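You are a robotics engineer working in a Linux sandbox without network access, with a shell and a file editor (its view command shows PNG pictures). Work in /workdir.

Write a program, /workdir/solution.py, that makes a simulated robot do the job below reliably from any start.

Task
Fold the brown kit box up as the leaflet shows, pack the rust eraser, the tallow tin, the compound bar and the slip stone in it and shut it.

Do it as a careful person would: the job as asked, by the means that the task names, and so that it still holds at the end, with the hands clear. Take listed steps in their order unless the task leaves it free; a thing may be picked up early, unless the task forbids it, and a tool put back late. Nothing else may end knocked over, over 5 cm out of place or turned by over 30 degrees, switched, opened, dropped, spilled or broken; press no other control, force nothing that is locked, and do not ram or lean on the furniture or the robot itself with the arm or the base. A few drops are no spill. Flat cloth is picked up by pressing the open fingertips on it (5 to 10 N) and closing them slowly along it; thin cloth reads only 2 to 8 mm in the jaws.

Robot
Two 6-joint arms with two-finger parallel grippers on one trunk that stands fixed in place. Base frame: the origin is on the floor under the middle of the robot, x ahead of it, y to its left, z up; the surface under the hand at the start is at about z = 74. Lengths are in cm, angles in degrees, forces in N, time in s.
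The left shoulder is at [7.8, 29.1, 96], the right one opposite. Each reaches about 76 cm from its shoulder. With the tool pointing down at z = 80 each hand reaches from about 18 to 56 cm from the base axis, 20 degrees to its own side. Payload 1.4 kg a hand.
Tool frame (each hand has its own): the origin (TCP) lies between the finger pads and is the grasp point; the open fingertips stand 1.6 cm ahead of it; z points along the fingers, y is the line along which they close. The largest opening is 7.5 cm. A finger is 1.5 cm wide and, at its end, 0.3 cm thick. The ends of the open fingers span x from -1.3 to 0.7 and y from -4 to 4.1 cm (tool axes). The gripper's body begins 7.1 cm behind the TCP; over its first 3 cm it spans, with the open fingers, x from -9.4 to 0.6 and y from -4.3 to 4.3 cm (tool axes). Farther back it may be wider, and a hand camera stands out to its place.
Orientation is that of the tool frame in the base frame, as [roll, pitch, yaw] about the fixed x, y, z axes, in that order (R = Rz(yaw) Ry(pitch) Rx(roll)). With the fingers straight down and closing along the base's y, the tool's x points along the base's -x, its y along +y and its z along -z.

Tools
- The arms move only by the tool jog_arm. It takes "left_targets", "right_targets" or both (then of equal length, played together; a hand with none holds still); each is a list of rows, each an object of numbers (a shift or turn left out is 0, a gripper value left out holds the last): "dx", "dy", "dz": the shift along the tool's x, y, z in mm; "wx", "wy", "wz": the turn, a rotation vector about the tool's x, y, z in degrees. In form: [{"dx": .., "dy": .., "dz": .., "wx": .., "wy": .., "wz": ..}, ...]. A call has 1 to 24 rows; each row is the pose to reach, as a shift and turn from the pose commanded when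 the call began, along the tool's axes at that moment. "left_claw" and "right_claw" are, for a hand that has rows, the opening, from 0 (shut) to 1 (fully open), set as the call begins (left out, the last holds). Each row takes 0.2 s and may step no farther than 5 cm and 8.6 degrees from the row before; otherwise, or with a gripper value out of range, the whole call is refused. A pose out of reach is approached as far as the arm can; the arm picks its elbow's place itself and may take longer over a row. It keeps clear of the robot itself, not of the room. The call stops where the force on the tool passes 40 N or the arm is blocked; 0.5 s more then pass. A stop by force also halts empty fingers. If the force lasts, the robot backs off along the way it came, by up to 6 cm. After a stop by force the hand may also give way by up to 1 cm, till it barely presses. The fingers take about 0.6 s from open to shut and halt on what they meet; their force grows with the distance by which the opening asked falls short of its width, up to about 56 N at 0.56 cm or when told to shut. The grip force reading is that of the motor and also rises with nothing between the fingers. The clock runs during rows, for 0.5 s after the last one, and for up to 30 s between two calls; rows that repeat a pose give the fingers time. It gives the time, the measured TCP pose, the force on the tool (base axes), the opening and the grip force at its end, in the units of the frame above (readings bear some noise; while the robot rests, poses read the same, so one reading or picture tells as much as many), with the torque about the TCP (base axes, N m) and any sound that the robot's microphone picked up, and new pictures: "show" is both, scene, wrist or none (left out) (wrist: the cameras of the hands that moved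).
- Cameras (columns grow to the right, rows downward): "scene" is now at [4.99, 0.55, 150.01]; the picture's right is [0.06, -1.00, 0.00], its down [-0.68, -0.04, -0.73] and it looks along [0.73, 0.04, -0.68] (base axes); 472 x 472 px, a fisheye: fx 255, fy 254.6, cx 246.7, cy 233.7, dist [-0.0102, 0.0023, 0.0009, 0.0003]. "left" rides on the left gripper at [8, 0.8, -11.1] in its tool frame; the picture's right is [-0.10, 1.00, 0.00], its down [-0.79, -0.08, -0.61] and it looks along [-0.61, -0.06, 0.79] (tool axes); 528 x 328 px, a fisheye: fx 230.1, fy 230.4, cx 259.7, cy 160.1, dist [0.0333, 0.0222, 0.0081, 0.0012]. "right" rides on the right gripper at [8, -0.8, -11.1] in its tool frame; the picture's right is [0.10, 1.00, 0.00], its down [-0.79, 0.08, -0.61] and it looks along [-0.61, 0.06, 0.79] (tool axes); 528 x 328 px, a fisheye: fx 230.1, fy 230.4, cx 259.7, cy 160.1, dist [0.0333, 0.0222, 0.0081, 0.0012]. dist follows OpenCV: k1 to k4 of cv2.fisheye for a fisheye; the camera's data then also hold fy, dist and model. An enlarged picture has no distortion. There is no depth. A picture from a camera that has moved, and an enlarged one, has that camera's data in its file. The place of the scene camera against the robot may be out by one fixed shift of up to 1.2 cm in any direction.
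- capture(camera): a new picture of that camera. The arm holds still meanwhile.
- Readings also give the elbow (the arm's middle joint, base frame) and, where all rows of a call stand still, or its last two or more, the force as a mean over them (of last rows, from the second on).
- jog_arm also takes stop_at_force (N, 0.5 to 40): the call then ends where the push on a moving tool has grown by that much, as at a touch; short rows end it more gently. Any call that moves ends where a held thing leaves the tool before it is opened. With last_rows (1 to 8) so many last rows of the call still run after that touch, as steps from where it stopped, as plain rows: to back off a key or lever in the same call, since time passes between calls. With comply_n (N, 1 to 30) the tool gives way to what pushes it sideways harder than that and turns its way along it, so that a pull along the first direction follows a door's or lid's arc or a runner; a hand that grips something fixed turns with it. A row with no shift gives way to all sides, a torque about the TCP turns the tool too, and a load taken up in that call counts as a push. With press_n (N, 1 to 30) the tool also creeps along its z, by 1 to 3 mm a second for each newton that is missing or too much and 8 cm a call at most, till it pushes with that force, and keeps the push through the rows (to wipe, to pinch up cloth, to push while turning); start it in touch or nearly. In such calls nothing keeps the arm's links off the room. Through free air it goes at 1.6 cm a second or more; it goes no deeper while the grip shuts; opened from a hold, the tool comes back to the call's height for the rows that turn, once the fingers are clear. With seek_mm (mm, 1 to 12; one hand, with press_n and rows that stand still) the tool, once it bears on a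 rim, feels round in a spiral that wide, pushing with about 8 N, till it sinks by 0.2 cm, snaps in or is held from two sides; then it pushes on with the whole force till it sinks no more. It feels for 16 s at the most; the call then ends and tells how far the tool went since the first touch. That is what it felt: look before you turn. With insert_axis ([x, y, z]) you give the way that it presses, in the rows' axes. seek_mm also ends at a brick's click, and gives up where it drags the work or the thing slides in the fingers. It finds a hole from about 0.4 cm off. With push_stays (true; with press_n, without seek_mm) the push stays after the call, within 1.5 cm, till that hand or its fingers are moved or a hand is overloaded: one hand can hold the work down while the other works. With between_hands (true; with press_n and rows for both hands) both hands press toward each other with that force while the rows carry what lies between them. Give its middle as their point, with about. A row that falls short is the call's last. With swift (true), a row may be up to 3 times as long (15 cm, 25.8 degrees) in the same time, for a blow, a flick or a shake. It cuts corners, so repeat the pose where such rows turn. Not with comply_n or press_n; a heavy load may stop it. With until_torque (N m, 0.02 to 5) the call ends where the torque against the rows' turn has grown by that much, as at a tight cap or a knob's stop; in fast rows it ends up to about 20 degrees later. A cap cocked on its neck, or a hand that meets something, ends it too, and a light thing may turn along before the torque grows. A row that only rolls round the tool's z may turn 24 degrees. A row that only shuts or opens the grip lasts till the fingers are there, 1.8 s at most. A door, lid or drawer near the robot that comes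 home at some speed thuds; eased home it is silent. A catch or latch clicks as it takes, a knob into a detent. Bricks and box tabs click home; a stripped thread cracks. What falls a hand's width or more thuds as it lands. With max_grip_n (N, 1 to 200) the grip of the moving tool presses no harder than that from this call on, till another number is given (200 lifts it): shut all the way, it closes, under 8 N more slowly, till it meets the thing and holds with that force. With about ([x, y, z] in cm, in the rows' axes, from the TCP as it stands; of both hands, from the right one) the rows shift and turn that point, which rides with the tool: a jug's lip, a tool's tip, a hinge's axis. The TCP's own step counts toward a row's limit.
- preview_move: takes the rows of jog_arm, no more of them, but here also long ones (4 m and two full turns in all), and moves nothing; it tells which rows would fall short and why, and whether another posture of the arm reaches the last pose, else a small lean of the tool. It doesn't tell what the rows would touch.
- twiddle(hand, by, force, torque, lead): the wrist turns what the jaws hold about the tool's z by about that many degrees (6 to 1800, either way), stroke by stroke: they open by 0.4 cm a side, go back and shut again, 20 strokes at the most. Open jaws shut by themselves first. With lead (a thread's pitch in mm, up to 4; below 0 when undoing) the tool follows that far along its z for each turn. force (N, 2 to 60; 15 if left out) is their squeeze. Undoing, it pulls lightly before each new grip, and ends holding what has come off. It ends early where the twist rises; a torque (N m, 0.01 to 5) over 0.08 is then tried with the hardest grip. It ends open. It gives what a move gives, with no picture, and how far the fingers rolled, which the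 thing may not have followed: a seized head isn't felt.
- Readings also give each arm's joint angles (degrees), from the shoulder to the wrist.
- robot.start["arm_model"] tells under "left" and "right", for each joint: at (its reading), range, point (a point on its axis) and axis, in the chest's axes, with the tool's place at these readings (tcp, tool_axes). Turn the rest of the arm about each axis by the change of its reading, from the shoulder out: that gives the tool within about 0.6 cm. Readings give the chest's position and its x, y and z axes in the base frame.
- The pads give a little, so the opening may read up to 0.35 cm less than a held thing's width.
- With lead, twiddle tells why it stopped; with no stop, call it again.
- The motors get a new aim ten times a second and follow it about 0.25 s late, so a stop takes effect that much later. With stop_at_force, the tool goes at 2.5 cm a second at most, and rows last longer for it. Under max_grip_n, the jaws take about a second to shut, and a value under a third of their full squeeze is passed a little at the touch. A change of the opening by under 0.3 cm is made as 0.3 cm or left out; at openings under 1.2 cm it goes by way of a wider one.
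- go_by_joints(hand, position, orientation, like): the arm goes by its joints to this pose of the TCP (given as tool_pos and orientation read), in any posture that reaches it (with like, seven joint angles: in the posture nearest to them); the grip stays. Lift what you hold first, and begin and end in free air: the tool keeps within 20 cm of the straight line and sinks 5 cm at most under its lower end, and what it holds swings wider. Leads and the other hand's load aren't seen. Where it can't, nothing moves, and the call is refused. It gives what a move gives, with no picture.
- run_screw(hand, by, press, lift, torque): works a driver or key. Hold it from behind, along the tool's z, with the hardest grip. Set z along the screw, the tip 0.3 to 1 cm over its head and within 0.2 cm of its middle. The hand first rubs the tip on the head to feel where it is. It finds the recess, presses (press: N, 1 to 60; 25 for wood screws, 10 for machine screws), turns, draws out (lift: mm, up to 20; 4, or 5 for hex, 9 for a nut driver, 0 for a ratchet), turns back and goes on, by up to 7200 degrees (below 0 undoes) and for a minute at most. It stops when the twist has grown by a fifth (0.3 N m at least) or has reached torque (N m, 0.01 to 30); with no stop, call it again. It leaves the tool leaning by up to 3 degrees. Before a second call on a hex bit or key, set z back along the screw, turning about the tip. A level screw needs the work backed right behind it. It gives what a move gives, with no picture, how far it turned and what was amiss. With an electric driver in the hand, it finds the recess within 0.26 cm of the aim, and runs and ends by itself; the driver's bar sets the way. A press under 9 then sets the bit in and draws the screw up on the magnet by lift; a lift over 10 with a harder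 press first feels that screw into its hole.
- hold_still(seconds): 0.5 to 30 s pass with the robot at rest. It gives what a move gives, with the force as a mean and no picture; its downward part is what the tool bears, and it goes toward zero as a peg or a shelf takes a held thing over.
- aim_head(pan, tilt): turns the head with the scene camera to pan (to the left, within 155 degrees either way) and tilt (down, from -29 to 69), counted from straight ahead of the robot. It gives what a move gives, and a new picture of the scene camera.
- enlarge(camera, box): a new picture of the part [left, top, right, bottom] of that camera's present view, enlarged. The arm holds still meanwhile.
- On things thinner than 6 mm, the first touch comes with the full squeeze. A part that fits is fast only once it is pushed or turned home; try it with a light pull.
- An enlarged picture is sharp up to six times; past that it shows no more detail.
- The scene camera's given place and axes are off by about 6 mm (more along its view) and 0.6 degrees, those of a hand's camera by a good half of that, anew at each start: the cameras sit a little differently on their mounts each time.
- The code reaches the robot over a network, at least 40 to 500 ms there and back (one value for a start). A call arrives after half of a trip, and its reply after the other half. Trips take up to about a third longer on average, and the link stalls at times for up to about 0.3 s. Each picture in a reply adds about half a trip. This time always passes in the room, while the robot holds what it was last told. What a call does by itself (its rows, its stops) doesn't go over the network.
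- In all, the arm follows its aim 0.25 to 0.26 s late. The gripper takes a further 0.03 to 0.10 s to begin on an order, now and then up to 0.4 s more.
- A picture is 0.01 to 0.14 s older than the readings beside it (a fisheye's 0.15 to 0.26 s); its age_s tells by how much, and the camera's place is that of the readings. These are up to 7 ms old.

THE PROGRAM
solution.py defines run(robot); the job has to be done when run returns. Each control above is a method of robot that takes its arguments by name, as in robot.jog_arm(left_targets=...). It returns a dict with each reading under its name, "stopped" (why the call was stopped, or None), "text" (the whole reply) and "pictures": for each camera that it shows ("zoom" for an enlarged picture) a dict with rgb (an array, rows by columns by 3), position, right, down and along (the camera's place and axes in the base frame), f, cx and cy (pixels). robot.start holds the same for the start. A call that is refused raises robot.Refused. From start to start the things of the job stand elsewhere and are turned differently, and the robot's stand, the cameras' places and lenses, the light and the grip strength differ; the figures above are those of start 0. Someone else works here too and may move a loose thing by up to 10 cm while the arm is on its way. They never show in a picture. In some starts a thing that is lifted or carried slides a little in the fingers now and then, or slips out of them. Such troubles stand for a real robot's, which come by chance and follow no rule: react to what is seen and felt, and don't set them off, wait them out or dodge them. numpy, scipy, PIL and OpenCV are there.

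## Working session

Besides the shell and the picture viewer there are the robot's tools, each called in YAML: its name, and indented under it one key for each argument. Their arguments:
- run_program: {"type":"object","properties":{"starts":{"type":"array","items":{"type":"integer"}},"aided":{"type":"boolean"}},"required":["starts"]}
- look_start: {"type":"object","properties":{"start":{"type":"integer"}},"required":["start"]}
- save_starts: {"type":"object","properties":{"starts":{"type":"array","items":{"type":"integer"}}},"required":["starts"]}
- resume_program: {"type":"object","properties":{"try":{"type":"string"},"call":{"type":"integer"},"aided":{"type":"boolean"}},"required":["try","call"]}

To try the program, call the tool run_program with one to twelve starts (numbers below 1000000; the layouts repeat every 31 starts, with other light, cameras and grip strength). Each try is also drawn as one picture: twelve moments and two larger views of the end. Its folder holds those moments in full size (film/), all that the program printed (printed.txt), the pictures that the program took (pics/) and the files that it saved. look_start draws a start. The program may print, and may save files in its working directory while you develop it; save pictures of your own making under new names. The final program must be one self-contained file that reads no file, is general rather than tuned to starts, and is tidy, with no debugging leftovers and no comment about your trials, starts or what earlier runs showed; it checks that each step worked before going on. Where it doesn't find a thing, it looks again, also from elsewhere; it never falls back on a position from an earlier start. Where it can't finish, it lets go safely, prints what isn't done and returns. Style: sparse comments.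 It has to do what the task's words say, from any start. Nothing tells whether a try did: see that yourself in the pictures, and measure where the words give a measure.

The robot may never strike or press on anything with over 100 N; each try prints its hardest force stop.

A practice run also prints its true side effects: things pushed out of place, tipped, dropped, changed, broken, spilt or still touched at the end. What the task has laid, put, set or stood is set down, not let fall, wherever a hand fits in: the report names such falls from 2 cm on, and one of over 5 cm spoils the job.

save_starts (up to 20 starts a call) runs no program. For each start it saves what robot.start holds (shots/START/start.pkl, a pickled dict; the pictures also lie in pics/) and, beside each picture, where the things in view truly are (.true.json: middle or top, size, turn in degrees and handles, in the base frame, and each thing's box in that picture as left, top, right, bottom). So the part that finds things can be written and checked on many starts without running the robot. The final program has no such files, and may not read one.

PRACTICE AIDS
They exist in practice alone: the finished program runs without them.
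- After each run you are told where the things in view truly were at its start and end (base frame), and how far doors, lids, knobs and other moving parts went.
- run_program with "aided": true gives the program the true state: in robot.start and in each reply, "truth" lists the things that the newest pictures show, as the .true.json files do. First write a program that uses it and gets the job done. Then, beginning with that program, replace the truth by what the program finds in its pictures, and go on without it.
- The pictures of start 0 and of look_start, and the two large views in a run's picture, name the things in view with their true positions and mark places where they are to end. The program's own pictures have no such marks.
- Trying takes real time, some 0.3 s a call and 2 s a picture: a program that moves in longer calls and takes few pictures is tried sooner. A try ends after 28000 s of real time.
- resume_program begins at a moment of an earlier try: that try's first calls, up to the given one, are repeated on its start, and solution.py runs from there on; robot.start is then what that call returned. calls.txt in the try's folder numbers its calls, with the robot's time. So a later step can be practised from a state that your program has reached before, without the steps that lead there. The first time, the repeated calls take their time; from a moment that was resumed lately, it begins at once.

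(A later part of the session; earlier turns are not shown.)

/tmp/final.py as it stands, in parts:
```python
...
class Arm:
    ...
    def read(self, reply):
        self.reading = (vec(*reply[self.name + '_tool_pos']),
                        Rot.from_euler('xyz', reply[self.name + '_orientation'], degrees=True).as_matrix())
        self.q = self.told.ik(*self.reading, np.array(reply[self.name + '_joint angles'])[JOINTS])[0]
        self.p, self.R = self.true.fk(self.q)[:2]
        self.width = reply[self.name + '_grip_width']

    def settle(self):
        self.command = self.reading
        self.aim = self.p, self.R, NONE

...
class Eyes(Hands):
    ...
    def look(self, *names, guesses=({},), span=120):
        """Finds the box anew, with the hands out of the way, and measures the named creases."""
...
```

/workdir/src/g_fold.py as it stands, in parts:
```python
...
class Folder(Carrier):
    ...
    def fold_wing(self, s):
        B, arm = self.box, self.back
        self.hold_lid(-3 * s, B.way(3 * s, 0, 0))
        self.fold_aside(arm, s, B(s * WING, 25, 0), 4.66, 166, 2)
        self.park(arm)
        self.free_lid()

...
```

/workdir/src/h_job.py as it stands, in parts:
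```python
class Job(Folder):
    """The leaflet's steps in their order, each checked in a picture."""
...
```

```bash
cd /workdir; cat src/e_hands.py src/dev.py; cat tools/lg.sh tools/sum.sh tools/sub.py; ls runs | tail -8
```

```text
class Hands(Body):
    """Simple things that a hand does."""

    def __init__(self, robot):
        super().__init__(robot)
        self.box, self.angles = Box(lying(45, 0, 0)), {}

    def box_points(self):
        return outline(self.box.pose, self.angles)[0]

    def go(self, arm, p, R, pt=TIP, claw=None, over=10):
        """Up, across and down to p; tells whether it got there."""
        here, z = arm.aim[0] + arm.aim[1] @ pt, TABLE + over
        self.move({arm: [(np.maximum(here, (-99, -99, z)), arm.aim[1]), (np.maximum(p, (-99, -99, z)), R), (p, R)]},
                  pt=pt, claw=claw, step=4.5)
        return norm(arm.tip(pt) - p) < 3

    def touch(self, arm, p, R, force=4, pt=TIP, claw=0, over=9):
        """Sets the fingertip down on p, and tells where it came to rest."""
        low = 0.75 * abs(R[2, 0]) * UP
        self.go(arm, p + low + 2 * UP, R, pt, claw, over)
        self.move({arm: [(p + low + 0.3 * UP, R), (p + low, R, -force * UP)]}, step=0.45, pt=pt)
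        return arm.tip(pt)

    def hold(self, arm, p, R, force, over=9):
        self.touch(arm, p, R, over=over)
        for _ in range(5):
            if self.move({arm: [(arm.tip(), R, force)]}):
                return

    def leave(self, arm, up=10, aside=NONE, pt=TIP):
        p, R = arm.tip(pt), arm.aim[1]
        self.move({arm: [(p, R, arm.aim[2] * 0.2), (p + UP, R), (p + up * UP + aside, R)]}, pt=pt)

    def headroom(self, start, end):
        """How high over the table a hand has to pass the box on a straight way."""
        points, way = self.box_points() - start * (1, 1, 0), (end - start)[:2]
        along = np.clip(points[:, :2] @ way / max(way @ way, 1e-9), 0, 1)
        return points[norm(points[:, :2] - along[:, None] * way) < 9, 2].max(initial=TABLE + WALL) - TABLE + 3.5

    def park(self, *arms, wide=False):
        ways = {}
        for arm in arms or self.arms:
            s, here, end = arm.side, arm.aim[0] + arm.aim[1] @ TIP, vec(30, 37 * arm.side, TABLE + 24)
            ways[arm], z = [(end, frame(-UP, vec(-1, 0, 0)))], TABLE + max(self.headroom(here, end), 16)
            if here[2] < z - 1:
                ways[arm].insert(0, (vec(*here[:2], z), arm.aim[1]))
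            if wide:
                ways[arm].append((vec(14, 53 * s, TABLE + 24), frame(vec(0, 0.3 * s, -1), vec(-0.4, -s, 0))))
        ways = {arm: w for arm, w in ways.items() if norm(w[-1][0] - arm.tip()) > 3}
        if ways:
            self.move(ways, step=4.8)

    def wait(self, seconds):
        self.call('hold_still', seconds=seconds)

    def wrist_view(self, arm):
        picture = self.call('capture', camera=arm.name)['pictures'][arm.name]
        return View(picture, compose(compose((arm.p, arm.R), arm.mount), invert(arm.reading)))


class Eyes(Hands):
    """What is known of the table, the box and the things."""

    def __init__(self, robot):
        super().__init__(robot)
        self.things, self.fix = make_things(), (NONE, np.eye(3))

    def zoom(self, points):
        pixels = self.scene.project(points)
        low, high = pixels.min(0), pixels.max(0)
        half = min(max((high - low).max() / 2 + 14, 40), 230)
        middle = np.clip((low + high) / 2, half, np.array(self.scene.light.shape[::-1]) - half)
        box = np.r_[middle - half, middle + half].astype(int).tolist()
        return View(self.call('enlarge', camera='scene', box=box)['pictures']['zoom'], self.fix)

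    def overview(self):
        self.park(wide=True)
        return self.zoom(np.array([(x, y, TABLE) for x in (25, 70) for y in (-42, 42)]))

    def first_look(self):
        """Finds the blank, and sets the scene camera right by it."""
        self.park(wide=True)
        picture = self.call('aim_head', pan=0, tilt=58)['pictures']['scene']
        self.scene = View(picture)
        self.box = Box(self.seek(self.overview()))
        view = self.zoom(self.box_points())
        pose, _ = align(view, self.box.pose, {}, vec(3, 3, 1.2, 0.5, 0.5, 4), (10, 5, 3, 1.5))
        self.box = Box(lying(*pose[0][:2], bearing(pose[1][:, 0]), self.box.lid))
        self.fix = compose(self.box.pose, invert(pose))
        self.scene = View(picture, self.fix)
        self.front, self.back = self.arms[::-self.box.lid]
        self.map_table()

    def seek(self, view):
        pose, count = max((align(view, p, self.angles, vec(5, 5, 0, 0, 0, 8), (8, 5, 3, 1.5))
                           for p in search(view, self.angles)), key=lambda f: f[1])
        if count < 30:
            raise Failed('the box is not found')
        return pose

    def footprint(self, pose):
        """The cells of the map that the box covers in this pose."""
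        return fill(np.zeros(self.cells.shape[:2], np.uint8), 2 * (outline(pose, self.angles)[0] - self.cells[0, 0])[:, 1::-1])

    def map_table(self):
        """The table's free top, its front edge, and how far from the robot the leaflet stands."""
        self.cells = grid(10, 100, -75, 75, 0.5)
        x, y = self.cells[:, 0, 0], self.cells[0, :, 1]
        green = sample(self.scene.table & (self.scene.light > -0.45), self.scene.project(self.cells)) > 0.5
        green = cv2.morphologyEx(np.uint8(green), cv2.MORPH_OPEN, np.ones((3, 3)))
        self.edge = np.percentile(x[green.argmax(0)][green.any(0) & (y > -40) & (y < 55)], 30)
        free = green | cv2.dilate(self.footprint(self.box.pose), np.ones((5, 5)))
        free[x < self.edge] = 0
        filled = cv2.morphologyEx(free, cv2.MORPH_CLOSE, cv2.getStructuringElement(cv2.MORPH_ELLIPSE, (21, 21)))
        self.top, self.free = cv2.dilate(filled, np.ones((7, 7))), np.where(np.abs(y) < 54, filled, free)
        self.leaflet = x[((filled[:, np.abs(y) < 26] == 0).sum(1) > 6) & (x > self.edge + 25)].min(initial=100)

    def cell(self, p):
        return tuple(np.clip(np.round((p - self.cells[0, 0])[:2] * 2).astype(int), 0, np.array(self.cells.shape[:2]) - 1))

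    def on_table(self, p):
        return self.top[self.cell(p)]

    def calibrate_arms(self, needed):
        """The hands' cameras look at the flat blank from several postures."""
        x, y, _ = self.box(0, 7, 0)
        B = Box(lying(min(np.clip(x, 37, 46), self.leaflet - 18), np.clip(y, -8, 8), 0))
        shots = {arm: [] for arm in self.arms}
        self.park()
        for posture, side, out, u, v, z in ((B.square, 5, 10, 0, 16, 14), (B.square, 12, 25, 7, 19, 10),
                                            (B.square, 42, 5, 0, 13, 8), (B.square, 0, -5, -5, 13, 8),
                                            (B.lean, 10, 3, -3, 20, 11), (B.lean, 32, -3, 6, 10, 8),
                                            (B.lean, 32, 10, -8, 10, 8)):
            self.move({arm: [(B(u, arm.side * v, z), posture(arm, side, out))] * 4 for arm in self.arms},
                      claw=1, step=4.5, show='wrist')
            for arm in self.arms:
                shots[arm].append((arm.q, arm.reading, self.reply['pictures'][arm.name]))
        good = [calibrate(arm, shots[arm], self.box.pose, needed) for arm in self.arms]
        for arm in self.arms:
            arm.read(self.reply)
            arm.settle()
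        return good

    def look(self, *names, guesses=({},), span=120):
        """Finds the box anew, with the hands out of the way, and measures the named creases."""
        self.park()
        names += ('back',) * (self.angles.get('back', 0) > 0 and 'back' not in names)
        for attempt in range(4):
            last = self.box.pose
            view = self.zoom(self.box_points())
            gauge = Gauge(view, last)
            fits = [gauge.fit(last, {**self.angles, **guess}, names, span, moved) for guess in guesses for moved in (False, True)]
            pose, angles, _ = max(fits, key=lambda f: f[2])
            self.box, agreement = Box(pose), gauge.agreement(pose, angles)
            self.view, self.count, self.before = view, agreement, (last, dict(self.angles), names, guesses, span)  #D
            if agreement > 0.75 and norm(pose[0] - last[0]) < 3 or attempt == 3 and agreement > 0.55:
                self.angles = angles
                return
            if agreement <= 0.75 and attempt < 3:
                self.park(wide=True)
                if attempt == 1:
                    self.box = Box(self.seek(self.overview()))
        raise Failed('the box is not found as it should be')

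# ---- development only ----
import pickle,builtins,os,base64,zlib
np.set_printoptions(precision=1,suppress=True,linewidth=200)
RES=None
def print(*a):
    if os.environ.get('DRY'): return builtins.print(*a)
    with open('log.txt','a') as f: builtins.print(*a,file=f)
TN={'front wall':'front','wall top':'top','inner wall':'inner','back wall':'back','lid':'lid','lid flap':'flap'}
nm=lambda k:k if isinstance(k,str) else k[0]+''.join('+' if x>0 else '-' for x in k[1:])
class Dev(Job):
    def __init__(s,robot):
        s.n=0; s.truth={}; s.seen=[]; s.shown={}
        if RES:
            s.__dict__.update(pickle.loads(zlib.decompress(base64.b64decode(RES)))); s.robot=robot
            for a in s.arms: a.lead=getattr(a,'lead',9.2)
            if not hasattr(s,'top'): s.top=cv2.dilate(s.free,np.ones((9,9)))
            for t,n in zip(s.things,make_things()): t.looks=n.looks
        else: super().__init__(robot)
        s.note(robot.start)
    def note(s,r):
        if r.get('truth'):
            s.seen=[t['name'].replace('brown kit box ','') for t in r['truth']]
            s.truth.update(zip(s.seen,r['truth']))
    def call(s,name,**k):
        s.n+=1; r=super().call(name,**k); s.note(r)
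        extra=[l[:150] for l in r['text'].split('\n') if l and not l.startswith(('t:','left_','right_','chest','head','stops so far','stopped in','heard')) and 'joints allow' not in l]
        if r.get('heard'): print('  SOUND',s.n,r.get('heard'))
        if name=='jog_arm' and (extra or r['stopped']): print('  [%d]'%s.n,(r['stopped'] or '')[:90],*extra)
        return r
    def mark(s,tag):
        print('MARK',tag,s.n)
        d={k:v for k,v in s.__dict__.items() if k not in ('robot','view','scene','reply','cells','before')}
        d['reply']={k:v for k,v in s.reply.items() if k!='pictures'}
        sc=View.__new__(View); sc.origin,sc.axes,sc.light=s.scene.origin,s.scene.axes,np.zeros(s.scene.light.shape,'uint8'); sc.camera={k:v for k,v in s.scene.camera.items() if k!='rgb'}
        d['scene']=sc; d['cells']=s.cells
        class P(pickle.Pickler):
            def reducer_override(p,o):
                if isinstance(o,type) and o.__name__ in ('Arm','Chain','Box','Thing','View'): return eval,("CLASSES['%s']"%o.__name__,)
                return NotImplemented
        with open('mark_%s_%d.pkl'%(tag,s.n),'wb') as f: P(f).dump(d)
    def st(s,a,tag,pt=TIP):
        B=s.box; print('[%d] %s %s at'%(s.n,tag,a.name[0]),B.local(a.tip(pt)),'off',B.R.T@(a.tip(pt)-a.aim[0]-a.aim[1]@pt),'F',B.R.T@a.force(pt),'w',a.width)
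    def true_angles(s):
        out={}; m=s.box.lid
        for n in s.seen:
            t=s.truth[n]
            if 'now' not in t: continue
            w=n.split(); sg=(-1 if w[0]=='left' else 1)*m
            out[TN[n] if n in TN else ('side',sg) if w[1]=='side' else ('wing',sg) if w[1]=='lid' else ('ear',sg,-1 if w[1]=='front' else 1)]=t['now']
        if 'lid' in s.seen and 'back' not in out and not s.truth['brown kit box']['tilt']: out['back']=s.wall()
        return out
    def ang(s,tag,cam=None):
        if cam=='zoom': s.zoom(s.box_points())
        elif cam: s.call('capture',camera=cam)
        b=s.truth.get('brown kit box')
        if not b: return
        now={k:v for k,v in s.true_angles().items() if abs(v-s.shown.get(k,0))>(0.6 if k in ("top","inner") else 1.9)}; s.shown.update(now)
        print('[%d] %s:'%(s.n,tag),', '.join('%s %d'%(nm(n),round(v)) for n,v in now.items()),'|',*b['centre'][:2],int(b['yaw']),'tilt %d'%b['tilt'] if b['tilt'] else '')
    def wall(s):
        l=s.truth['lid']; b=s.truth['brown kit box']; _,v,z=Box(lying(*b['centre'][:2],wrap(b['yaw'],180),s.box.lid)).local(vec(*l['centre'])); a=np.radians(l['now'])
        return np.degrees(np.arctan2(z-0.15,v-END)-np.arctan2(8.15*np.sin(a),WALL+8.15*np.cos(a)))
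    def where(s):
        b=s.truth.get('brown kit box')
        if not b: return
        B=Box(lying(*b['centre'][:2],wrap(b['yaw'],180),s.box.lid))
        print('    ',*['%s %s %d%s'%(t.name.split()[1],B.local(vec(*s.truth[t.name]['centre'])),wrap(s.truth[t.name]['yaw']-B.yaw,180),' tilt %d'%s.truth[t.name]['tilt'] if s.truth[t.name].get('tilt') else '') for t in s.things if t.name in s.truth])
    def wl(s):
        if 'lid' in s.seen: print('    wall %.0f lid %.0f'%(s.wall(),s.truth['lid']['now']))
    def look(s,*a,**k):
        try: super().look(*a,**k)
        finally:
            B=s.box; s.ang('look (%.1f %.1f %.0f) q=%.2f %s'%(*B.middle[:2],B.yaw,s.count,' '.join('%s=%d'%(nm(n),s.angles.get(n,0)) for n in a)))
            if s.truth: pickle.dump(dict(pic=s.view.camera,fix=s.fix,pose=B.pose,angles=dict(s.angles),before=s.before,true=s.true_angles(),shown=dict(s.shown),box=s.truth['brown kit box']),open('look_%03d.pkl'%s.n,'wb'))
builtins.CLASSES={c.__name__:c for c in (Arm,Chain,Box,Thing,View)}

Job=Dev
FIRST=0
#!/bin/bash
# lg.sh run_start from to [grep -v pattern]
awk -v a=${2:-0} -v b=${3:-9999} '{if (match($0,/\[[0-9]+\]/)) n=substr($0,RSTART+1,RLENGTH-2)+0; if (n>=a && n<=b) print}' /workdir/runs/$1/log.txt | sed -E 's/ +/ /g; s/\[ /[/g; s/ \]/]/g; s/array//g; s/, approached as far as the arm can//; s/the arm can.t take that pose from this posture; //; s/ w [0-9.]+$/&/; s/([0-9])\.([] ])/\1\2/g' | grep -E "${4:-.}" | cut -c1-150
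#!/bin/bash
# short summary of each start of the last (or RUN) try
N=${RUN:-$(ls /workdir/runs | sort | tail -1 | cut -c1-3)}
for R in /workdir/runs/${N}_*; do echo "== $(basename $R) $(grep -E '^(edge|calib)' $R/log.txt | sed -E 's/box.*//; s/np.int64//g; s/(\.[0-9])[0-9]+/\1/g' | tr '\n' ' ')"; grep MARK $R/log.txt | cut -c6- | tr '\n' ' '; echo; grep -E "^  \[|SOUND|Stopped|The " $R/log.txt | sed -E 's/, approached as far as the arm can//; s/the arm can.t take that pose from this posture; //; s/ hand out of reach//' | cut -c1-130 | head -${1:-8}; done
def sub(p,*pairs):
    p='/workdir/src/'+p; s=open(p).read()
    for a,b in pairs:
        assert s.count(a)==1,(p,a,s.count(a))
        s=s.replace(a,b)
    open(p,'w').write(s)
089_start645
089_start646
089_start648
089_start656
089_start687
090_start644
090_start656
090_start687
```

```bash
cd /workdir; ls runs/090_start644 | grep mark; tools/lg.sh 090_start644 113 200; echo; ls runs/090_start656 runs/090_start687| grep mark;  tools/lg.sh 090_start656 430 520
```

```text
mark_far_113.pkl
mark_ready_68.pkl
mark_room_29.pkl
[113] look (41.3 -6.4 2) q=0.86 side+=88: ear+- -1 | 41.5 -6.9 2 
MARK far 113
[121] look (44.1 -6.0 1) q=0.90 : | 44.3 -6.5 1 
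[124] hold l at [2.8 4.4 0.7] off [-0.3 0.1 -0.3] F [-2.8 0 -13.9] w 0.0
[126] down r at [-16 -3.6 -0] off [0.4 -0.1 0.3] F [1.3 3.3 -5.1] w 7.51
[127] in r at [-15.1 -3.7 -0.6] off [-0.2 -0.2 0] F [5.1 1.8 -3.2] w 7.51
[129] lift: side- 50, ear++ -1, side+ 83 | 44.9 -6.7 4 
[129] 60 r at [-12.6 -4.3 3.8] off [-0.3 -0.8 -0.3] F [6.4 2.7 0.7] w 7.51
[141] over: side- 142, ear-- -17, ear-+ -16 | 44.9 -6.7 4 
[141] over r at [-5.9 -3.8 3.1] off [0.4 -0.3 0.6] F [4.8 3.1 -11.8] w 7.51
[146] look (44.7 -6.2 4) q=0.95 side-=83: ear-- -6, side- 85, ear-+ -6 | 44.9 -6.7 4 
[149] hold l at [2.9 4.4 0.7] off [-0.3 0.2 -0.3] F [-2.9 -0 -13.8] w 0.0
[151] down r at [-15.9 -3.6 -0.1] off [0.5 -0.1 0.2] F [0.8 2.3 -3.1] w 7.51
[152] in r at [-11.1 -3.2 1.2] off [3.8 0.3 1.7] F [1.2 1.6 -2.6] w 7.51
[157] over: | 44.9 -6.7 4 
[157] over r at [-5.7 -4.1 2] off [0.4 -0.6 -0.3] F [0.4 0.9 -1.6] w 7.51
[162] look (44.7 -6.2 4) q=0.94 side-=73: side- 76 | 44.9 -6.7 4 
[165] hold l at [2.7 4.4 0.7] off [-0.3 0.2 -0.4] F [-2.9 0.1 -13.6] w 0.0
[167] down r at [-15.8 -3.7 0] off [0.5 -0.2 0.3] F [1.5 3.6 -5.3] w 7.51
[168] in r at [-11.2 -3.4 1.1] off [3.6 0.1 1.7] F [2.2 2.9 -4.8] w 7.51
[173] over: side- 85 | 44.9 -6.7 4 
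[173] over r at [-5.6 -4.3 1.8] off [0.4 -0.8 -0.3] F [0.5 1.1 -1.7] w 7.51
[178] look (44.7 -6.2 4) q=0.94 side-=74: side- 76 | 44.9 -6.7 4 
[181] hold l at [2.8 4.4 0.7] off [-0.3 0.2 -0.3] F [-3 0.2 -14.1] w 0.0
[183] down r at [-16 -3.7 -0] off [0.4 -0.2 0.3] F [1.9 3.9 -5.7] w 7.51
[184] in r at [-11.1 -3.3 1.1] off [3.8 0.2 1.7] F [1.1 1.7 -2.5] w 7.51
[189] over: side- 85 | 44.9 -6.7 4 
[189] over r at [-5.5 -4.1 1.8] off [0.4 -0.6 -0.1] F [0.8 1.4 -2.7] w 7.51
[194] look (44.6 -6.2 4) q=0.94 side-=74: side- 76 | 44.8 -6.7 4 
Stopped: the side does not stay folded. Not done: the side walls, the ears, the front wall, the back wall, the wings and the flap, packing, shutting t

mark_back_434.pkl
mark_creased_415.pkl
mark_ears_281.pkl
mark_far_126.pkl
mark_flap_510.pkl
mark_front_349.pkl
mark_packed_582.pkl
mark_prefront_304.pkl
mark_raised_524.pkl
mark_ready_82.pkl
mark_room_53.pkl
mark_sides_165.pkl
mark_back_437.pkl
mark_creased_418.pkl
mark_ears_300.pkl
mark_far_129.pkl
mark_flap_532.pkl
mark_front_365.pkl
mark_packed_635.pkl
mark_prefront_324.pkl
mark_raised_546.pkl
mark_ready_86.pkl
mark_room_53.pkl
mark_sides_171.pkl
[434] look (44.1 -6.0 -1) q=0.99 back=26: back 27 | 43.0 -4.4 -1 
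MARK back 434
[437] hold r at [-0.4 17.9 0.2] off [0.2 -0.3 -0.4] F [2.7 0.2 -14.2] w 0.0
[438] lid held: | 43.0 -3.4 -1 tilt 26
[440] down l at [15.1 25.2 0.6] off [0 0.2 0.1] F [0 -0.7 -3.4] w 7.45
[441] in l at [13.9 25.1 0.6] off [0.3 0.1 -0] F [-4.3 -0.3 -1.9] w 7.49
[443] lift: wing+ 57 | 43.0 -3.4 -1 tilt 26
[443] 60 l at [11.9 25.1 3.7] off [0.3 0.1 0.4] F [-5.3 -0.5 1.9] w 7.49
[451] over: wing+ 167 | 43.0 -3.4 -1 tilt 26
[451] over l at [5.9 25.2 1.4] off [-0.5 0.2 -0.8] F [-2.8 0.3 -0.6] w 7.49
[460] look (44.2 -6.0 -1) q=0.99 wing+=94: wing+ 97 | 43.0 -4.4 -1 
[463] hold r at [2.8 18.2 0.4] off [-0.3 -0.1 -0.3] F [-1.9 0 -10.5] w 0.0
[464] lid held: | 43.0 -3.4 -1 tilt 27
[466] down l at [-15 25.1 -0.4] off [0.1 0.1 -0.1] F [-0.6 0.7 2.5] w 7.45
[467] in l at [-13.7 25.2 -0.5] off [-0.2 0.2 -0.3] F [2.8 1.2 4] w 7.49
[469] lift: wing- 31 | 42.9 -3.2 -3 tilt 27
[469] 60 l at [-12.3 25.8 2.5] off [-0.9 0.8 -0.9] F [4.6 -0.1 8.4] w 7.49
[479] over: wing- 162 | 41.9 -2.7 -8 tilt 27
[479] over l at [-4.4 25.1 1.6] off [1.7 0.1 0.3] F [-1.7 0.9 -2.7] w 7.45
[488] look (42.9 -5.3 -9) q=0.99 wing-=94: wing- 94, back 29 | 41.8 -3.7 -8 
[491] hold r at [0.5 18.1 0.3] off [-0.2 -0 -0.3] F [-0 2.5 -13.9] w 0.0
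[492] lid held: | 41.9 -2.7 -8 tilt 27
[494] down l at [0.1 36.6 0.1] off [0.1 0.3 0.1] F [0.2 -0.7 -3.4] w 7.45
[495] in l at [0.1 34.8 0.2] off [0.1 0 0.1] F [-0.2 -4 -2.9] w 7.49
[497] lift: flap 64 | 41.9 -2.7 -8 tilt 27
[497] 60 l at [0.1 32.2 3.7] off [0.1 -0.3 0.4] F [0.3 -4.9 1.7] w 7.49
[501] over: flap 121 | 41.9 -2.7 -8 tilt 27
[501] over l at [0.2 28.5 3.5] off [0.2 -0.5 0] F [-0.2 -3.1 -2.1] w 7.49
[510] look (42.9 -5.3 -9) q=0.99 flap=73: flap 67 | 41.8 -3.7 -8 
MARK flap 510
[513] hold r at [0.5 -1.5 0.1] off [0.1 -0.3 -0.5] F [-0.3 2.2 -13.8] w 0.0
[517] 90: lid 6, back 89 | 41.8 -3.7 -8 
[517] 90 l at [-0 7.7 18.5] off [-0 -0.2 -0.6] F [0.3 -0.1 0.9] w 0.0
 wall 89 lid 6
[519] 30: lid 31, back 90 | 41.8 -3.7 -8 
[519] 30 l at [-0.1 1.8 16.7] off [-0.1 -0 -0.6] F [0.3 -1.1 0.3] w 0.0
 wall 91 lid 31
```

```bash
cd /workdir; ls runs/089_start656 runs/089_start656/film; ls runs/089_start656/pics | tail -12; tail -75 runs/089_start656/calls.txt | cut -c1-220 | head -30
```

```text
runs/089_start656:
calls.txt
film
film.png
pics
printed.txt
solution.py

runs/089_start656/film:
00_0s.png
01_40s.png
02_76s.png
03_135s.png
04_198s.png
05_279s.png
06_389s.png
07_535s.png
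08_698s.png
09_861s.png
10_1007s.png
11_1142s.png
448_zoom.json
448_zoom.png
473_zoom.json
473_zoom.png
495_zoom.json
495_zoom.png
514_zoom.json
514_zoom.png
534_zoom.json
534_zoom.png
554_zoom.json
554_zoom.png
425 952.9 s jog_arm
426 954.8 s jog_arm
427 957.4 s jog_arm
428 958.7 s jog_arm
429 959.9 s jog_arm
430 961.1 s jog_arm
431 962.4 s jog_arm
432 964.3 s jog_arm
433 967.2 s hold_still
434 971.0 s jog_arm
435 974.9 s jog_arm
436 978.9 s jog_arm
437 981.2 s jog_arm
438 984.2 s jog_arm
439 986.6 s jog_arm
440 990.1 s jog_arm
441 990.4 s enlarge
442 994.8 s jog_arm
443 998.9 s jog_arm
444 1000.4 s jog_arm
445 1004.6 s jog_arm
446 1006.7 s jog_arm
447 1008.5 s jog_arm
448 1011.3 s jog_arm
449 1013.0 s jog_arm
450 1014.2 s jog_arm
451 1017.0 s hold_still
452 1020.1 s jog_arm
453 1023.9 s jog_arm
454 1028.4 s jog_arm
```

```bash
cd /workdir; cat src/f_carry.py
```

```text
def around(place):
    return np.repeat(place[:2], 2) + (-13, 13, -13, 13)


def swung(R, angle):
    """The tool's axes turned about the vertical by angle, or by half a turn more: with the camera toward the robot."""
    return min((turn(UP, angle + k) @ R for k in (0, 180)), key=lambda R: R[0, 0])


class Carrier(Eyes):
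    """Moves the things, and the box as a whole."""

    load = None

    def find_things(self, things):
        self.park(wide=True)
        for bands in (((-64, 0), (0, 58)), ((-64, -25), (-25, 20), (20, 64))):
            regions = [(max(self.edge, 15), 82, *band) for band in bands]
            sights = [(self.zoom(np.array([(x, y, TABLE) for x in r[:2] for y in r[2:]])), r) for r in regions]
            things = [t for t in things if not t.find(self.on_table, *sights)]
            if not things:
                return
        for thing in things:
            places = [thing.place, self.box.middle] + [vec(x, y, TABLE) for y in (35, -35, 10, -10) for x in (35, 55)]
            if not any(thing.find(self.on_table, self.peer(place)) for place in places if place is not None):
                raise Failed('the %s is not found' % thing.name)

    def peer(self, place):
        """Looks at a place with a hand's camera; tells the view and the region that it shows."""
        arm = self.arm_for(place)
        self.park()
        out = (place - arm.true.points[0]) * (1, 1, 0)
        p = place - unit(out) * max(norm(out) - 50, 0) + vec(-2, 0, 14)
        self.go(arm, p, frame(vec(max(norm(out) - 45, 0) / 30, 0, -1), vec(-1, 0, 0)), claw=1, over=self.headroom(arm.tip(), p))
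        return self.wrist_view(arm), around(place)

    def arm_for(self, place):
        return self.left if place[1] > 0 else self.right

    def grasp_for(self, arm, thing, *goal):
        """The most upright grasp that reaches the thing and its goal (place, yaw): (tool axes, width, tilt, place gripped)."""
        def reached(place, R):
            return all(norm(arm.true.ik(place + z * UP - R @ TIP, R, vec(0, 50, 60, 50, 90, 0), TIP, 1.1 * SPARE)[1:]) < 1
                       for z in (0.5, 6))

        radial = bearing(thing.place - arm.true.points[0])
        choices = [(tilt + 20 * (tilt > 50) + roll ** 2 / 4 + abs(skew) + skew ** 2 / 40 + across + 130 * short,
                    tilt, roll, skew, across, short)
                   for tilt in (0, 15, 30, 42, 50, 55) for roll in (0, -12, 12, -20, 20) for skew in range(-36, 37, 12)
                   for across in ((0, 90) if thing.size[0] < JAW - 0.8 and not skew else (0,))
                   for short in ((0, 0.25) if tilt > 50 and not thing.round else (0,))]
        for _, tilt, roll, skew, across, short in sorted(choices):
            yaw = radial + skew + (0 if thing.round else wrap(thing.yaw + across - radial, 180))
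            R = turn(UP, yaw) @ turn((1, 0, 0), roll) @ turn((0, 1, 0), -tilt) @ frame(-UP, vec(-1, 0, 0))
            place = thing.place - short * thing.size[1 if across else 0] * turn(UP, yaw - skew)[:, 0]
            if reached(place, R) and (not goal or reached(goal[0], swung(R, goal[1] - yaw + across))):
                return R, thing.size[0 if across else 1], max(tilt, 2 * abs(roll), across / 2), place
        if goal:
            return self.grasp_for(arm, thing)
        raise Failed('the %s is out of reach' % thing.name)

    def pick(self, arm, thing, *goal):
        """Takes the thing and lifts it; tells whether it is held."""
        self.park()
        for _ in range(3):
            R, last = self.grasp_for(arm, thing, *goal)[0], thing.place
            self.go(arm, last + (5 + 2 * R[2, 0] ** 2) * UP - 4 * R[:, 2], R, claw=1, over=self.headroom(arm.tip(), last))
            if not thing.find(self.on_table, (self.wrist_view(arm), around(last))):
                return False
            if norm(thing.place - last) < 2.5:
                break
        R, width, _, p = self.grasp_for(arm, thing, *goal)
        print('grasp', thing.name, thing.place, p, R[2])  #D
        on_card = cv2.dilate(self.footprint(self.box.pose), np.ones((5, 5)))[self.cell(thing.place)]
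        p = p + (0.35 + CARD * on_card + 0.75 * abs(R[2, 0]) + (width / 2 + 0.5) * abs(R[2, 1])) * UP
        claw = min(1, (width + 3) / JAW)
        self.move({arm: [(p + 3.5 * UP, R)] * 2}, claw=claw, step=1.5)
        miss = p + 3.5 * UP - arm.tip()
        self.move({arm: [(p + miss * (0.6, 0.6, 0), R)] * 2}, step=0.7)
        self.move({arm: [(arm.aim[0] + R @ TIP, R)] * 7}, claw=0, max_grip_n=GRIP)
        thing.held = compose(invert((arm.p, arm.R)), (thing.place, turn(UP, thing.yaw)))
        self.move({arm: [(p + 3 * UP, R)]}, step=1)
        if 1.2 < arm.width < claw * JAW - 0.4:
            self.load = arm, thing
            return True
        self.move({arm: [(p + 3 * UP, R)] * 2 + [(p + 8 * UP, R)]}, claw=1)
        return False

    def put(self, arm, thing, place, yaw):
        """Sets the held thing down, its long side (or the jaws' normal) along yaw; tells whether it got there."""
        pt, grip = thing.held[0], arm.aim[1]
        axis = np.cross(grip[:, 1], UP) if thing.round else grip @ thing.held[1][:, 0]
        R = swung(grip, yaw - bearing(axis))
        for _ in range(3):
            if (self.go(arm, place + 8 * UP, R, pt, over=self.headroom(arm.tip(), place)) and arm.width > 1.2
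                    and self.move({arm: [(place + 2.5 * UP, R)] * 2}, pt=pt, step=1.5)):
                aim = place + np.clip(place - arm.tip(pt), -1, 1) * (0.7, 0.7, 0)
                self.move({arm: [(aim + 0.2 * UP, R), (aim, R, -4 * UP)]}, pt=pt, step=0.4)
            self.wait(0.5)
            here, held = arm.tip(pt), arm.width > 1.2
            self.st(arm, 'down', pt)  #D
            if not held or here[2] < place[2] + 2.3:
                break
        else:
            raise Failed('the %s could not be set down' % thing.name)
        self.move({arm: [(here, R)] * 4 + [(here + 7.5 * held * UP, R)]}, pt=pt, step=1.5,
                  claw=min(1, (arm.width + 1.2) / JAW), max_grip_n=200)
        self.load = None
        if held:
            thing.place, thing.yaw = here * (1, 1, 0) + TABLE * UP, yaw
        return held

    def carry(self, thing, target):
        """Brings the thing to target(arm), which gives (place, yaw), or else finds it again; tells which."""
        arm = self.arm_for(thing.place)
        goal = target(arm)
        if self.pick(arm, thing, *goal) and self.put(arm, thing, *goal):
            return True
        self.look()
        self.find_things([thing])
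        return False

    def make_room(self, things, *stations):
        """Sets aside what lies on the box or in its way to these places (x, y), and what is hard to reach."""
        B = self.box
        swept = self.footprint(B.pose)
        for x, y in stations:
            for k in np.linspace(0, 1, 6):
                swept |= self.footprint(lying(*(B.middle[:2] + k * (vec(x, y) - B.middle[:2])), B.yaw * (1 - k), B.lid))
            B = Box(lying(x, y, 0, B.lid))
        room, margin = (cv2.distanceTransform(m, cv2.DIST_L2, 5) / 2 for m in (1 - swept, self.free))

        def spot(arm):
            tilt = self.grasp_for(arm, thing)[2]
            out = (self.cells - arm.true.points[0])[..., :2]
            apart = np.min([norm(self.cells - t.place) for t in self.things if t is not thing], 0)
            cost = (3 * np.maximum(9.5 - room, 0) ** 2 + 30 * np.maximum(5.5 - margin, 0) ** 2
                    + 5 * np.maximum(10 - apart, 0) ** 2 + 5 * np.maximum(24 - self.cells[..., 0], 0) ** 2
                    + np.maximum(np.abs(norm(out) - 37 - tilt / 8) - 9 + tilt / 10, 0) ** 2
                    + 3 * np.maximum(arm.side * self.cells[..., 1] - 50, 0) ** 2 + 0.2 * norm(self.cells - thing.place))
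            i = np.unravel_index(np.where(arm.side * self.cells[..., 1] > 5, cost, 1e9).argmin(), cost.shape)
            return self.cells[i], bearing(out[i])

        for _ in range(10):
            awkward = [t for t in things if room[self.cell(t.place)] < 6.5 or self.grasp_for(self.arm_for(t.place), t)[2] > 20]
            if not awkward:
                return
            thing = max(awkward, key=lambda t: room[self.cell(t.place)])
            if self.carry(thing, spot):
                things = [t for t in things if t is not thing]
        raise Failed('the %s could not be set aside' % thing.name)

    def drag(self, goals, R):
        """Drags the fingertips to their goals, harder where they lag; one that is only a pivot presses lightly."""
        far = {arm: norm(goal - arm.tip()) for arm, goal in goals.items()}
        press = {arm: 2.5 + 7.5 * far[arm] / max(far.values()) for arm in goals}
        pull = {arm: press[arm] / 3 for arm in goals}
        for _ in range(int(max(far.values()) / 1.5) + 6):
            start = {arm: arm.tip() for arm in goals}
            steps = {arm: (goals[arm] - start[arm]) * (1, 1, 0) for arm in goals}
            most = max(map(norm, steps.values()))
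            if most < 0.35:
                return
            steps = {arm: step * min(1, 2 / most) for arm, step in steps.items()}
            self.move({arm: [(start[arm] + step, R[arm], pull[arm] * step / max(norm(step), 0.6) - press[arm] * UP)]
                       for arm, step in steps.items()}, step=1)
            for arm, step in steps.items():
                pull[arm] = np.clip(pull[arm] + norm(step) - (arm.tip() - start[arm]) @ unit(step), 0.5, 8)

    def shift(self, x, y, spots):
        """Slides the box to (x, y), square to the robot, with a fingertip pressed on each of two spots (v)."""
        for attempt in range(12):
            B, goal = self.box, Box(lying(x, y, 0, self.box.lid))
            if norm(goal.middle - B.middle) < 0.8 + 0.12 * attempt and abs(B.yaw) < 2.5 + 0.35 * attempt:
                return
            ends = {}
            for arm, v in zip((self.front, self.back), spots):
                options = [np.array([S(u, v + dv, CARD) for S in (B, goal)]) for u in np.arange(-6, 6.1, 1.5) for dv in (-2, 0, 2)]
                ends[arm] = min(options, key=lambda e: 9 * max(self.edge + 3 - e[:, 0].min(), 0) + max(e[:, 0].max() - 52, 0)
                                + 0.1 * norm(e[0] - B(0, v, 0)))
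            R = {arm: goal.lean(arm, 15, np.clip(e[:, 0].max() - 35, 0, 22)) for arm, e in ends.items()}
            self.move({arm: [(e[0] + 12 * UP, R[arm]), (e[0] + 2 * UP, R[arm])] for arm, e in ends.items()}, claw=0, step=4.5)
            self.move({arm: [(e[0] + 0.5 * UP, R[arm]), (e[0] + 0.2 * UP, R[arm], -7 * UP)] for arm, e in ends.items()}, step=0.5)
            self.drag({arm: arm.tip() + (norm(b - a) + 0.4) * unit(b - a) for arm, (a, b) in ends.items()}, R)
            self.move({arm: [(arm.tip(), R[arm], -3 * UP), (arm.tip() + UP, R[arm]), (arm.tip() + 10 * UP, R[arm])] for arm in ends})
            self.box = goal
            self.look()
        if norm(goal.middle - self.box.middle) > 3 or abs(self.box.yaw) > 8:
            raise Failed('the box could not be slid into place')
```

```bash
cd /workdir; grep -n enlarge runs/089_start656/calls.txt | tail -7; python3 -c "
import cv2,numpy as np
im=[cv2.resize(cv2.imread('runs/089_start656/pics/%d_zoom.png'%n),(440,440)) for n in (448,473,495,514,534,554)]
cv2.imwrite('/tmp/m.png',np.vstack([np.hstack(im[:3]),np.hstack(im[3:])]))"
```

```text
380:380 834.6 s enlarge
396:396 878.9 s enlarge
420:420 936.7 s enlarge
441:441 990.4 s enlarge
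459:459 1039.3 s enlarge
478:478 1088.6 s enlarge
497:497 1138.0 s enlarge
```

View /tmp/m.png

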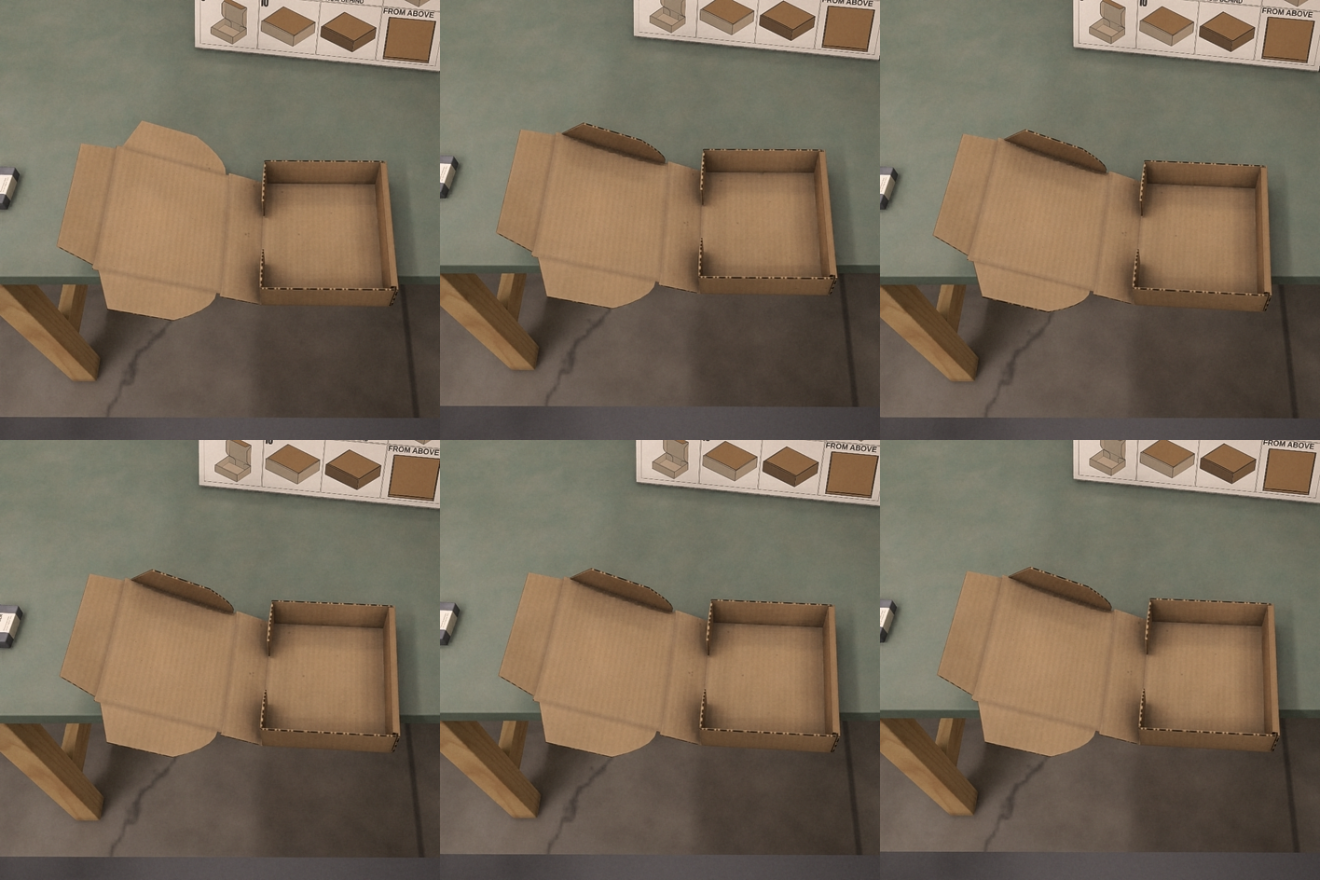

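```bash
cd /workdir; cat tools/mk.py; ls -t ex | head -5; cat ex/$(ls -t ex | head -1); tools/lg.sh 090_start656 395 434 | grep -E "look|MARK"
```

```text
#!/usr/bin/env python3
# mk.py files... [@run_start:mark]
import sys,glob,base64,zlib
src=''.join(open(f).read() for f in sorted(glob.glob('/workdir/src/[a-y]_*.py')))+open('/workdir/src/dev.py').read()
for a in sys.argv[1:]:
    if a[0]=='@':
        r,m=a[1:].split(':'); f=glob.glob('/workdir/runs/%s/mark_%s_*.pkl'%(r,m))[0]
        src+='\nFIRST=%d\n'%dict(ready=1,far=1,sides=2,ears=3,prefront=3,front=4,creased=4,back=5,flap=5,raised=6,packed=7).get(m,0)
        src+='\nRES=%r\n'%base64.b64encode(zlib.compress(open(f,'rb').read())).decode(); print(f)
    else: src+=open(a).read()
open('/workdir/solution.py','w').write(src)
s4.py
s3.py
s2.py
s1.py
c2.py

def run(robot):
    job = Job(robot)
    job.fold_wing(-1); job.angles['wing',-1]=96; job.look(('wing',-1))
[403] look (45.2 -6.2 -2) q=0.97 flap=17: flap 8, lid 0 | 44.1 -4.5 -2 
[415] look (44.2 -6.0 -1) q=0.91 : | 43.1 -4.3 -1 
MARK creased 415
[434] look (44.1 -6.0 -1) q=0.99 back=26: back 27 | 43.0 -4.4 -1 
MARK back 434
```

```bash
cd /workdir; cat > ex/w1.py <<'E'

def run(robot):
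    job = Job(robot)
    for a in job.arms: a.read(robot.start) if 'left_tool_pos' in robot.start else None; a.settle()
    job.angles['wing',1]=96
    job.look(('wing',1))
    for k in range(2):
        job.fold_wing(-1); job.angles['wing',-1]=96; job.look(('wing',-1))
E
python3 tools/mk.py ex/w1.py @090_start656:back
```

```text
/workdir/runs/090_start656/mark_back_434.pkl
```

resume_program:
  try: "089_start656"
  call: 419
  aided: true

```text
start 656: the program ran to its end; ended at 1046 s after 48 calls; force stops 0; side effects: none; picture: runs/091_start656/film.png
truly, at the start (base frame, cm): brown kit box middle [52.1, 3.3, 74.1], turned 23.0 degrees; rust eraser middle [73.7, 44.6, 75.0], turned 52.0 degrees; brown kit box inside top [52.0, 3.5, 74.3], turned 23.0 degrees; tallow tin middle [54.4, -45.9, 75.0], turned 108.0 degrees; compound bar middle [44.1, 33.0, 75.3], turned 144.0 degrees; slip stone middle [68.3, -43.2, 74.9], turned 129.0 degrees; brown kit box left back ear middle [36.3, 8.8, 74.1], turned to 0.0 degrees (shut 90.0, open 0.0); brown kit box left lid wing middle [32.8, 19.8, 74.1], turned to 0.0 degrees (shut 90.0, open 0.0); brown kit box back wall middle [47.6, 13.9, 74.1], turned to 0.0 degrees (shut 90.0, open 0.0); brown kit box lid middle [43.3, 23.9, 74.1], turned to -0.0 degrees (shut 90.0, open 0.0); brown kit box left side middle [40.7, -1.5, 74.1], turned to 0.0 degrees (shut 90.0, open 0.0); brown kit box lid flap middle [39.2, 33.5, 74.1], turned to 0.0 degrees (shut 90.0, open 0.0); brown kit box right lid wing middle [53.6, 28.7, 74.1], turned to 0.0 degrees (shut 90.0, open 0.0); brown kit box left front ear middle [45.1, -11.9, 74.1], turned to 0.0 degrees (shut 90.0, open 0.0); brown kit box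 right back ear middle [59.1, 18.6, 74.1], turned to 0.0 degrees (shut 90.0, open 0.0); brown kit box front wall middle [56.6, -7.2, 74.1], turned to -0.0 degrees (shut 90.0, open 0.0)
truly, at the end (base frame, cm): brown kit box middle [41.9, -4.6, 74.1], turned -4.0 degrees; rust eraser middle [51.4, 43.4, 75.0], turned -3.0 degrees; brown kit box inside top [41.9, -4.4, 74.3], turned -4.0 degrees; tallow tin middle [54.4, -45.9, 75.0], turned 108.0 degrees; compound bar middle [42.1, 47.2, 75.0], turned -154.0 degrees; slip stone middle [51.8, -35.6, 74.9], turned 173.0 degrees; brown kit box lid flap middle [44.2, 25.2, 85.6], turned to 8.2 degrees (shut 90.0, open 0.0); brown kit box left lid wing middle [33.6, 16.2, 82.5], turned to 73.3 degrees (shut 90.0, open 0.0); brown kit box wall top middle [41.3, -12.9, 79.7], turned to 80.7 degrees (shut 90.0, open 0.0); brown kit box lid middle [43.5, 16.1, 80.5], turned to -0.7 degrees (shut 90.0, open 0.0); brown kit box front wall middle [41.2, -13.2, 76.9], turned to 89.6 degrees (shut 90.0, open 0.0); brown kit box inner wall middle [41.3, -12.5, 77.1], turned to 98.5 degrees (shut 90.0, open 0.0); brown kit box right lid wing middle [52.3, 14.8, 82.6], turned to 99.0 degrees (shut 90.0, open 0.0); brown kit box left side middle [32.2, -3.9, 76.9], turned to 88.7 degrees (shut 90.0, open 0.0); brown kit box left back ear middle [35.8, 4.2, 77.0], turned to 90.4 degrees (shut 90.0, open 0.0); brown kit box back wall middle [42.7, 6.5, 75.5], turned to 28.2 degrees (shut 90.0, open 0.0)
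truly, parts that move: brown kit box left back ear turns from 90 (shut) to 0 (open) degrees: 0 at the start, -25.1 to 167.6 on the way, 90.4 at the end; brown kit box left lid wing turns from 90 (shut) to 0 (open) degrees: 0 at the start, -3.7 to 159.6 on the way, 73.3 at the end; brown kit box back wall turns from 90 (shut) to 0 (open) degrees: 0 at the start, -3.8 to 90.5 on the way, 28.2 at the end; brown kit box lid turns from 90 (shut) to 0 (open) degrees: -0 at the start, -0.7 to 4.2 on the way, -0.7 at the end; brown kit box left side turns from 90 (shut) to 0 (open) degrees: 0 at the start, -2.1 to 145.3 on the way, 88.7 at the end; brown kit box lid flap turns from 90 (shut) to 0 (open) degrees: 0 at the start, 0 to 30.7 on the way, 8.2 at the end; brown kit box right lid wing turns from 90 (shut) to 0 (open) degrees: 0 at the start, 0 to 172 on the way, 99 at the end; brown kit box left front ear turns from 90 (shut) to 0 (open) degrees: 0 at the start, -25.1 to 166.4 on the way, 89.6 at the end
```

```bash
cd /workdir; tools/lg.sh 091_start656
```

```text
[435] look (44.0 -6.1 -1) q=0.99 wing+=96: wing+ 99 | 42.9 -4.4 -1 
[438] hold r at [2.4 17.7 0.4] off [-0.3 -0.1 -0.2] F [-2.6 -0.5 -12] w 0.0
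[439] lid held: | 42.9 -3.5 -1 tilt 26
[441] down l at [-15 25.2 -0.2] off [0.1 0.2 0.1] F [1.9 -4.1 -7.9] w 7.49
[442] in l at [-13.7 25.3 -0.4] off [-0.1 0.3 0] F [5.4 -3.4 -6.3] w 7.49
[444] lift: wing- 36 | 42.7 -3.4 -3 tilt 26
[444] 60 l at [-12 25.8 2.9] off [-0.7 0.8 -0.5] F [6.5 -2.9 0.9] w 7.49
[452] over: wing- 160 | 42.4 -3.3 -4 tilt 26
[452] over l at [-4.8 25.5 1.9] off [1.2 0.5 0.4] F [1.7 -1.7 -7.2] w 7.49
[461] look (43.1 -6.1 -4) q=0.98 wing-=90: wing- 92 | 42.0 -4.5 -4 
[464] hold r at [2.4 17.6 0.4] off [-0.3 -0.2 -0.3] F [-2.5 -0.5 -12] w 0.0
[465] lid held: | 42.1 -3.5 -4 tilt 26
[467] down l at [-14.7 25.3 -0.1] off [0.3 0.3 0.2] F [1.9 -4.2 -8.2] w 7.49
[468] in l at [-10.2 25.5 0.7] off [3.3 0.5 1.3] F [2.8 -3.3 -6.9] w 7.49
[473] over: wing- 83 | 42.1 -3.5 -4 tilt 26
[473] over l at [-5.9 25.8 0.9] off [-0 0.8 -0.4] F [0.5 -1.5 -3.3] w 7.49
[482] look (43.0 -6.2 -4) q=0.99 wing-=73: wing- 73 | 41.9 -4.6 -4 
```

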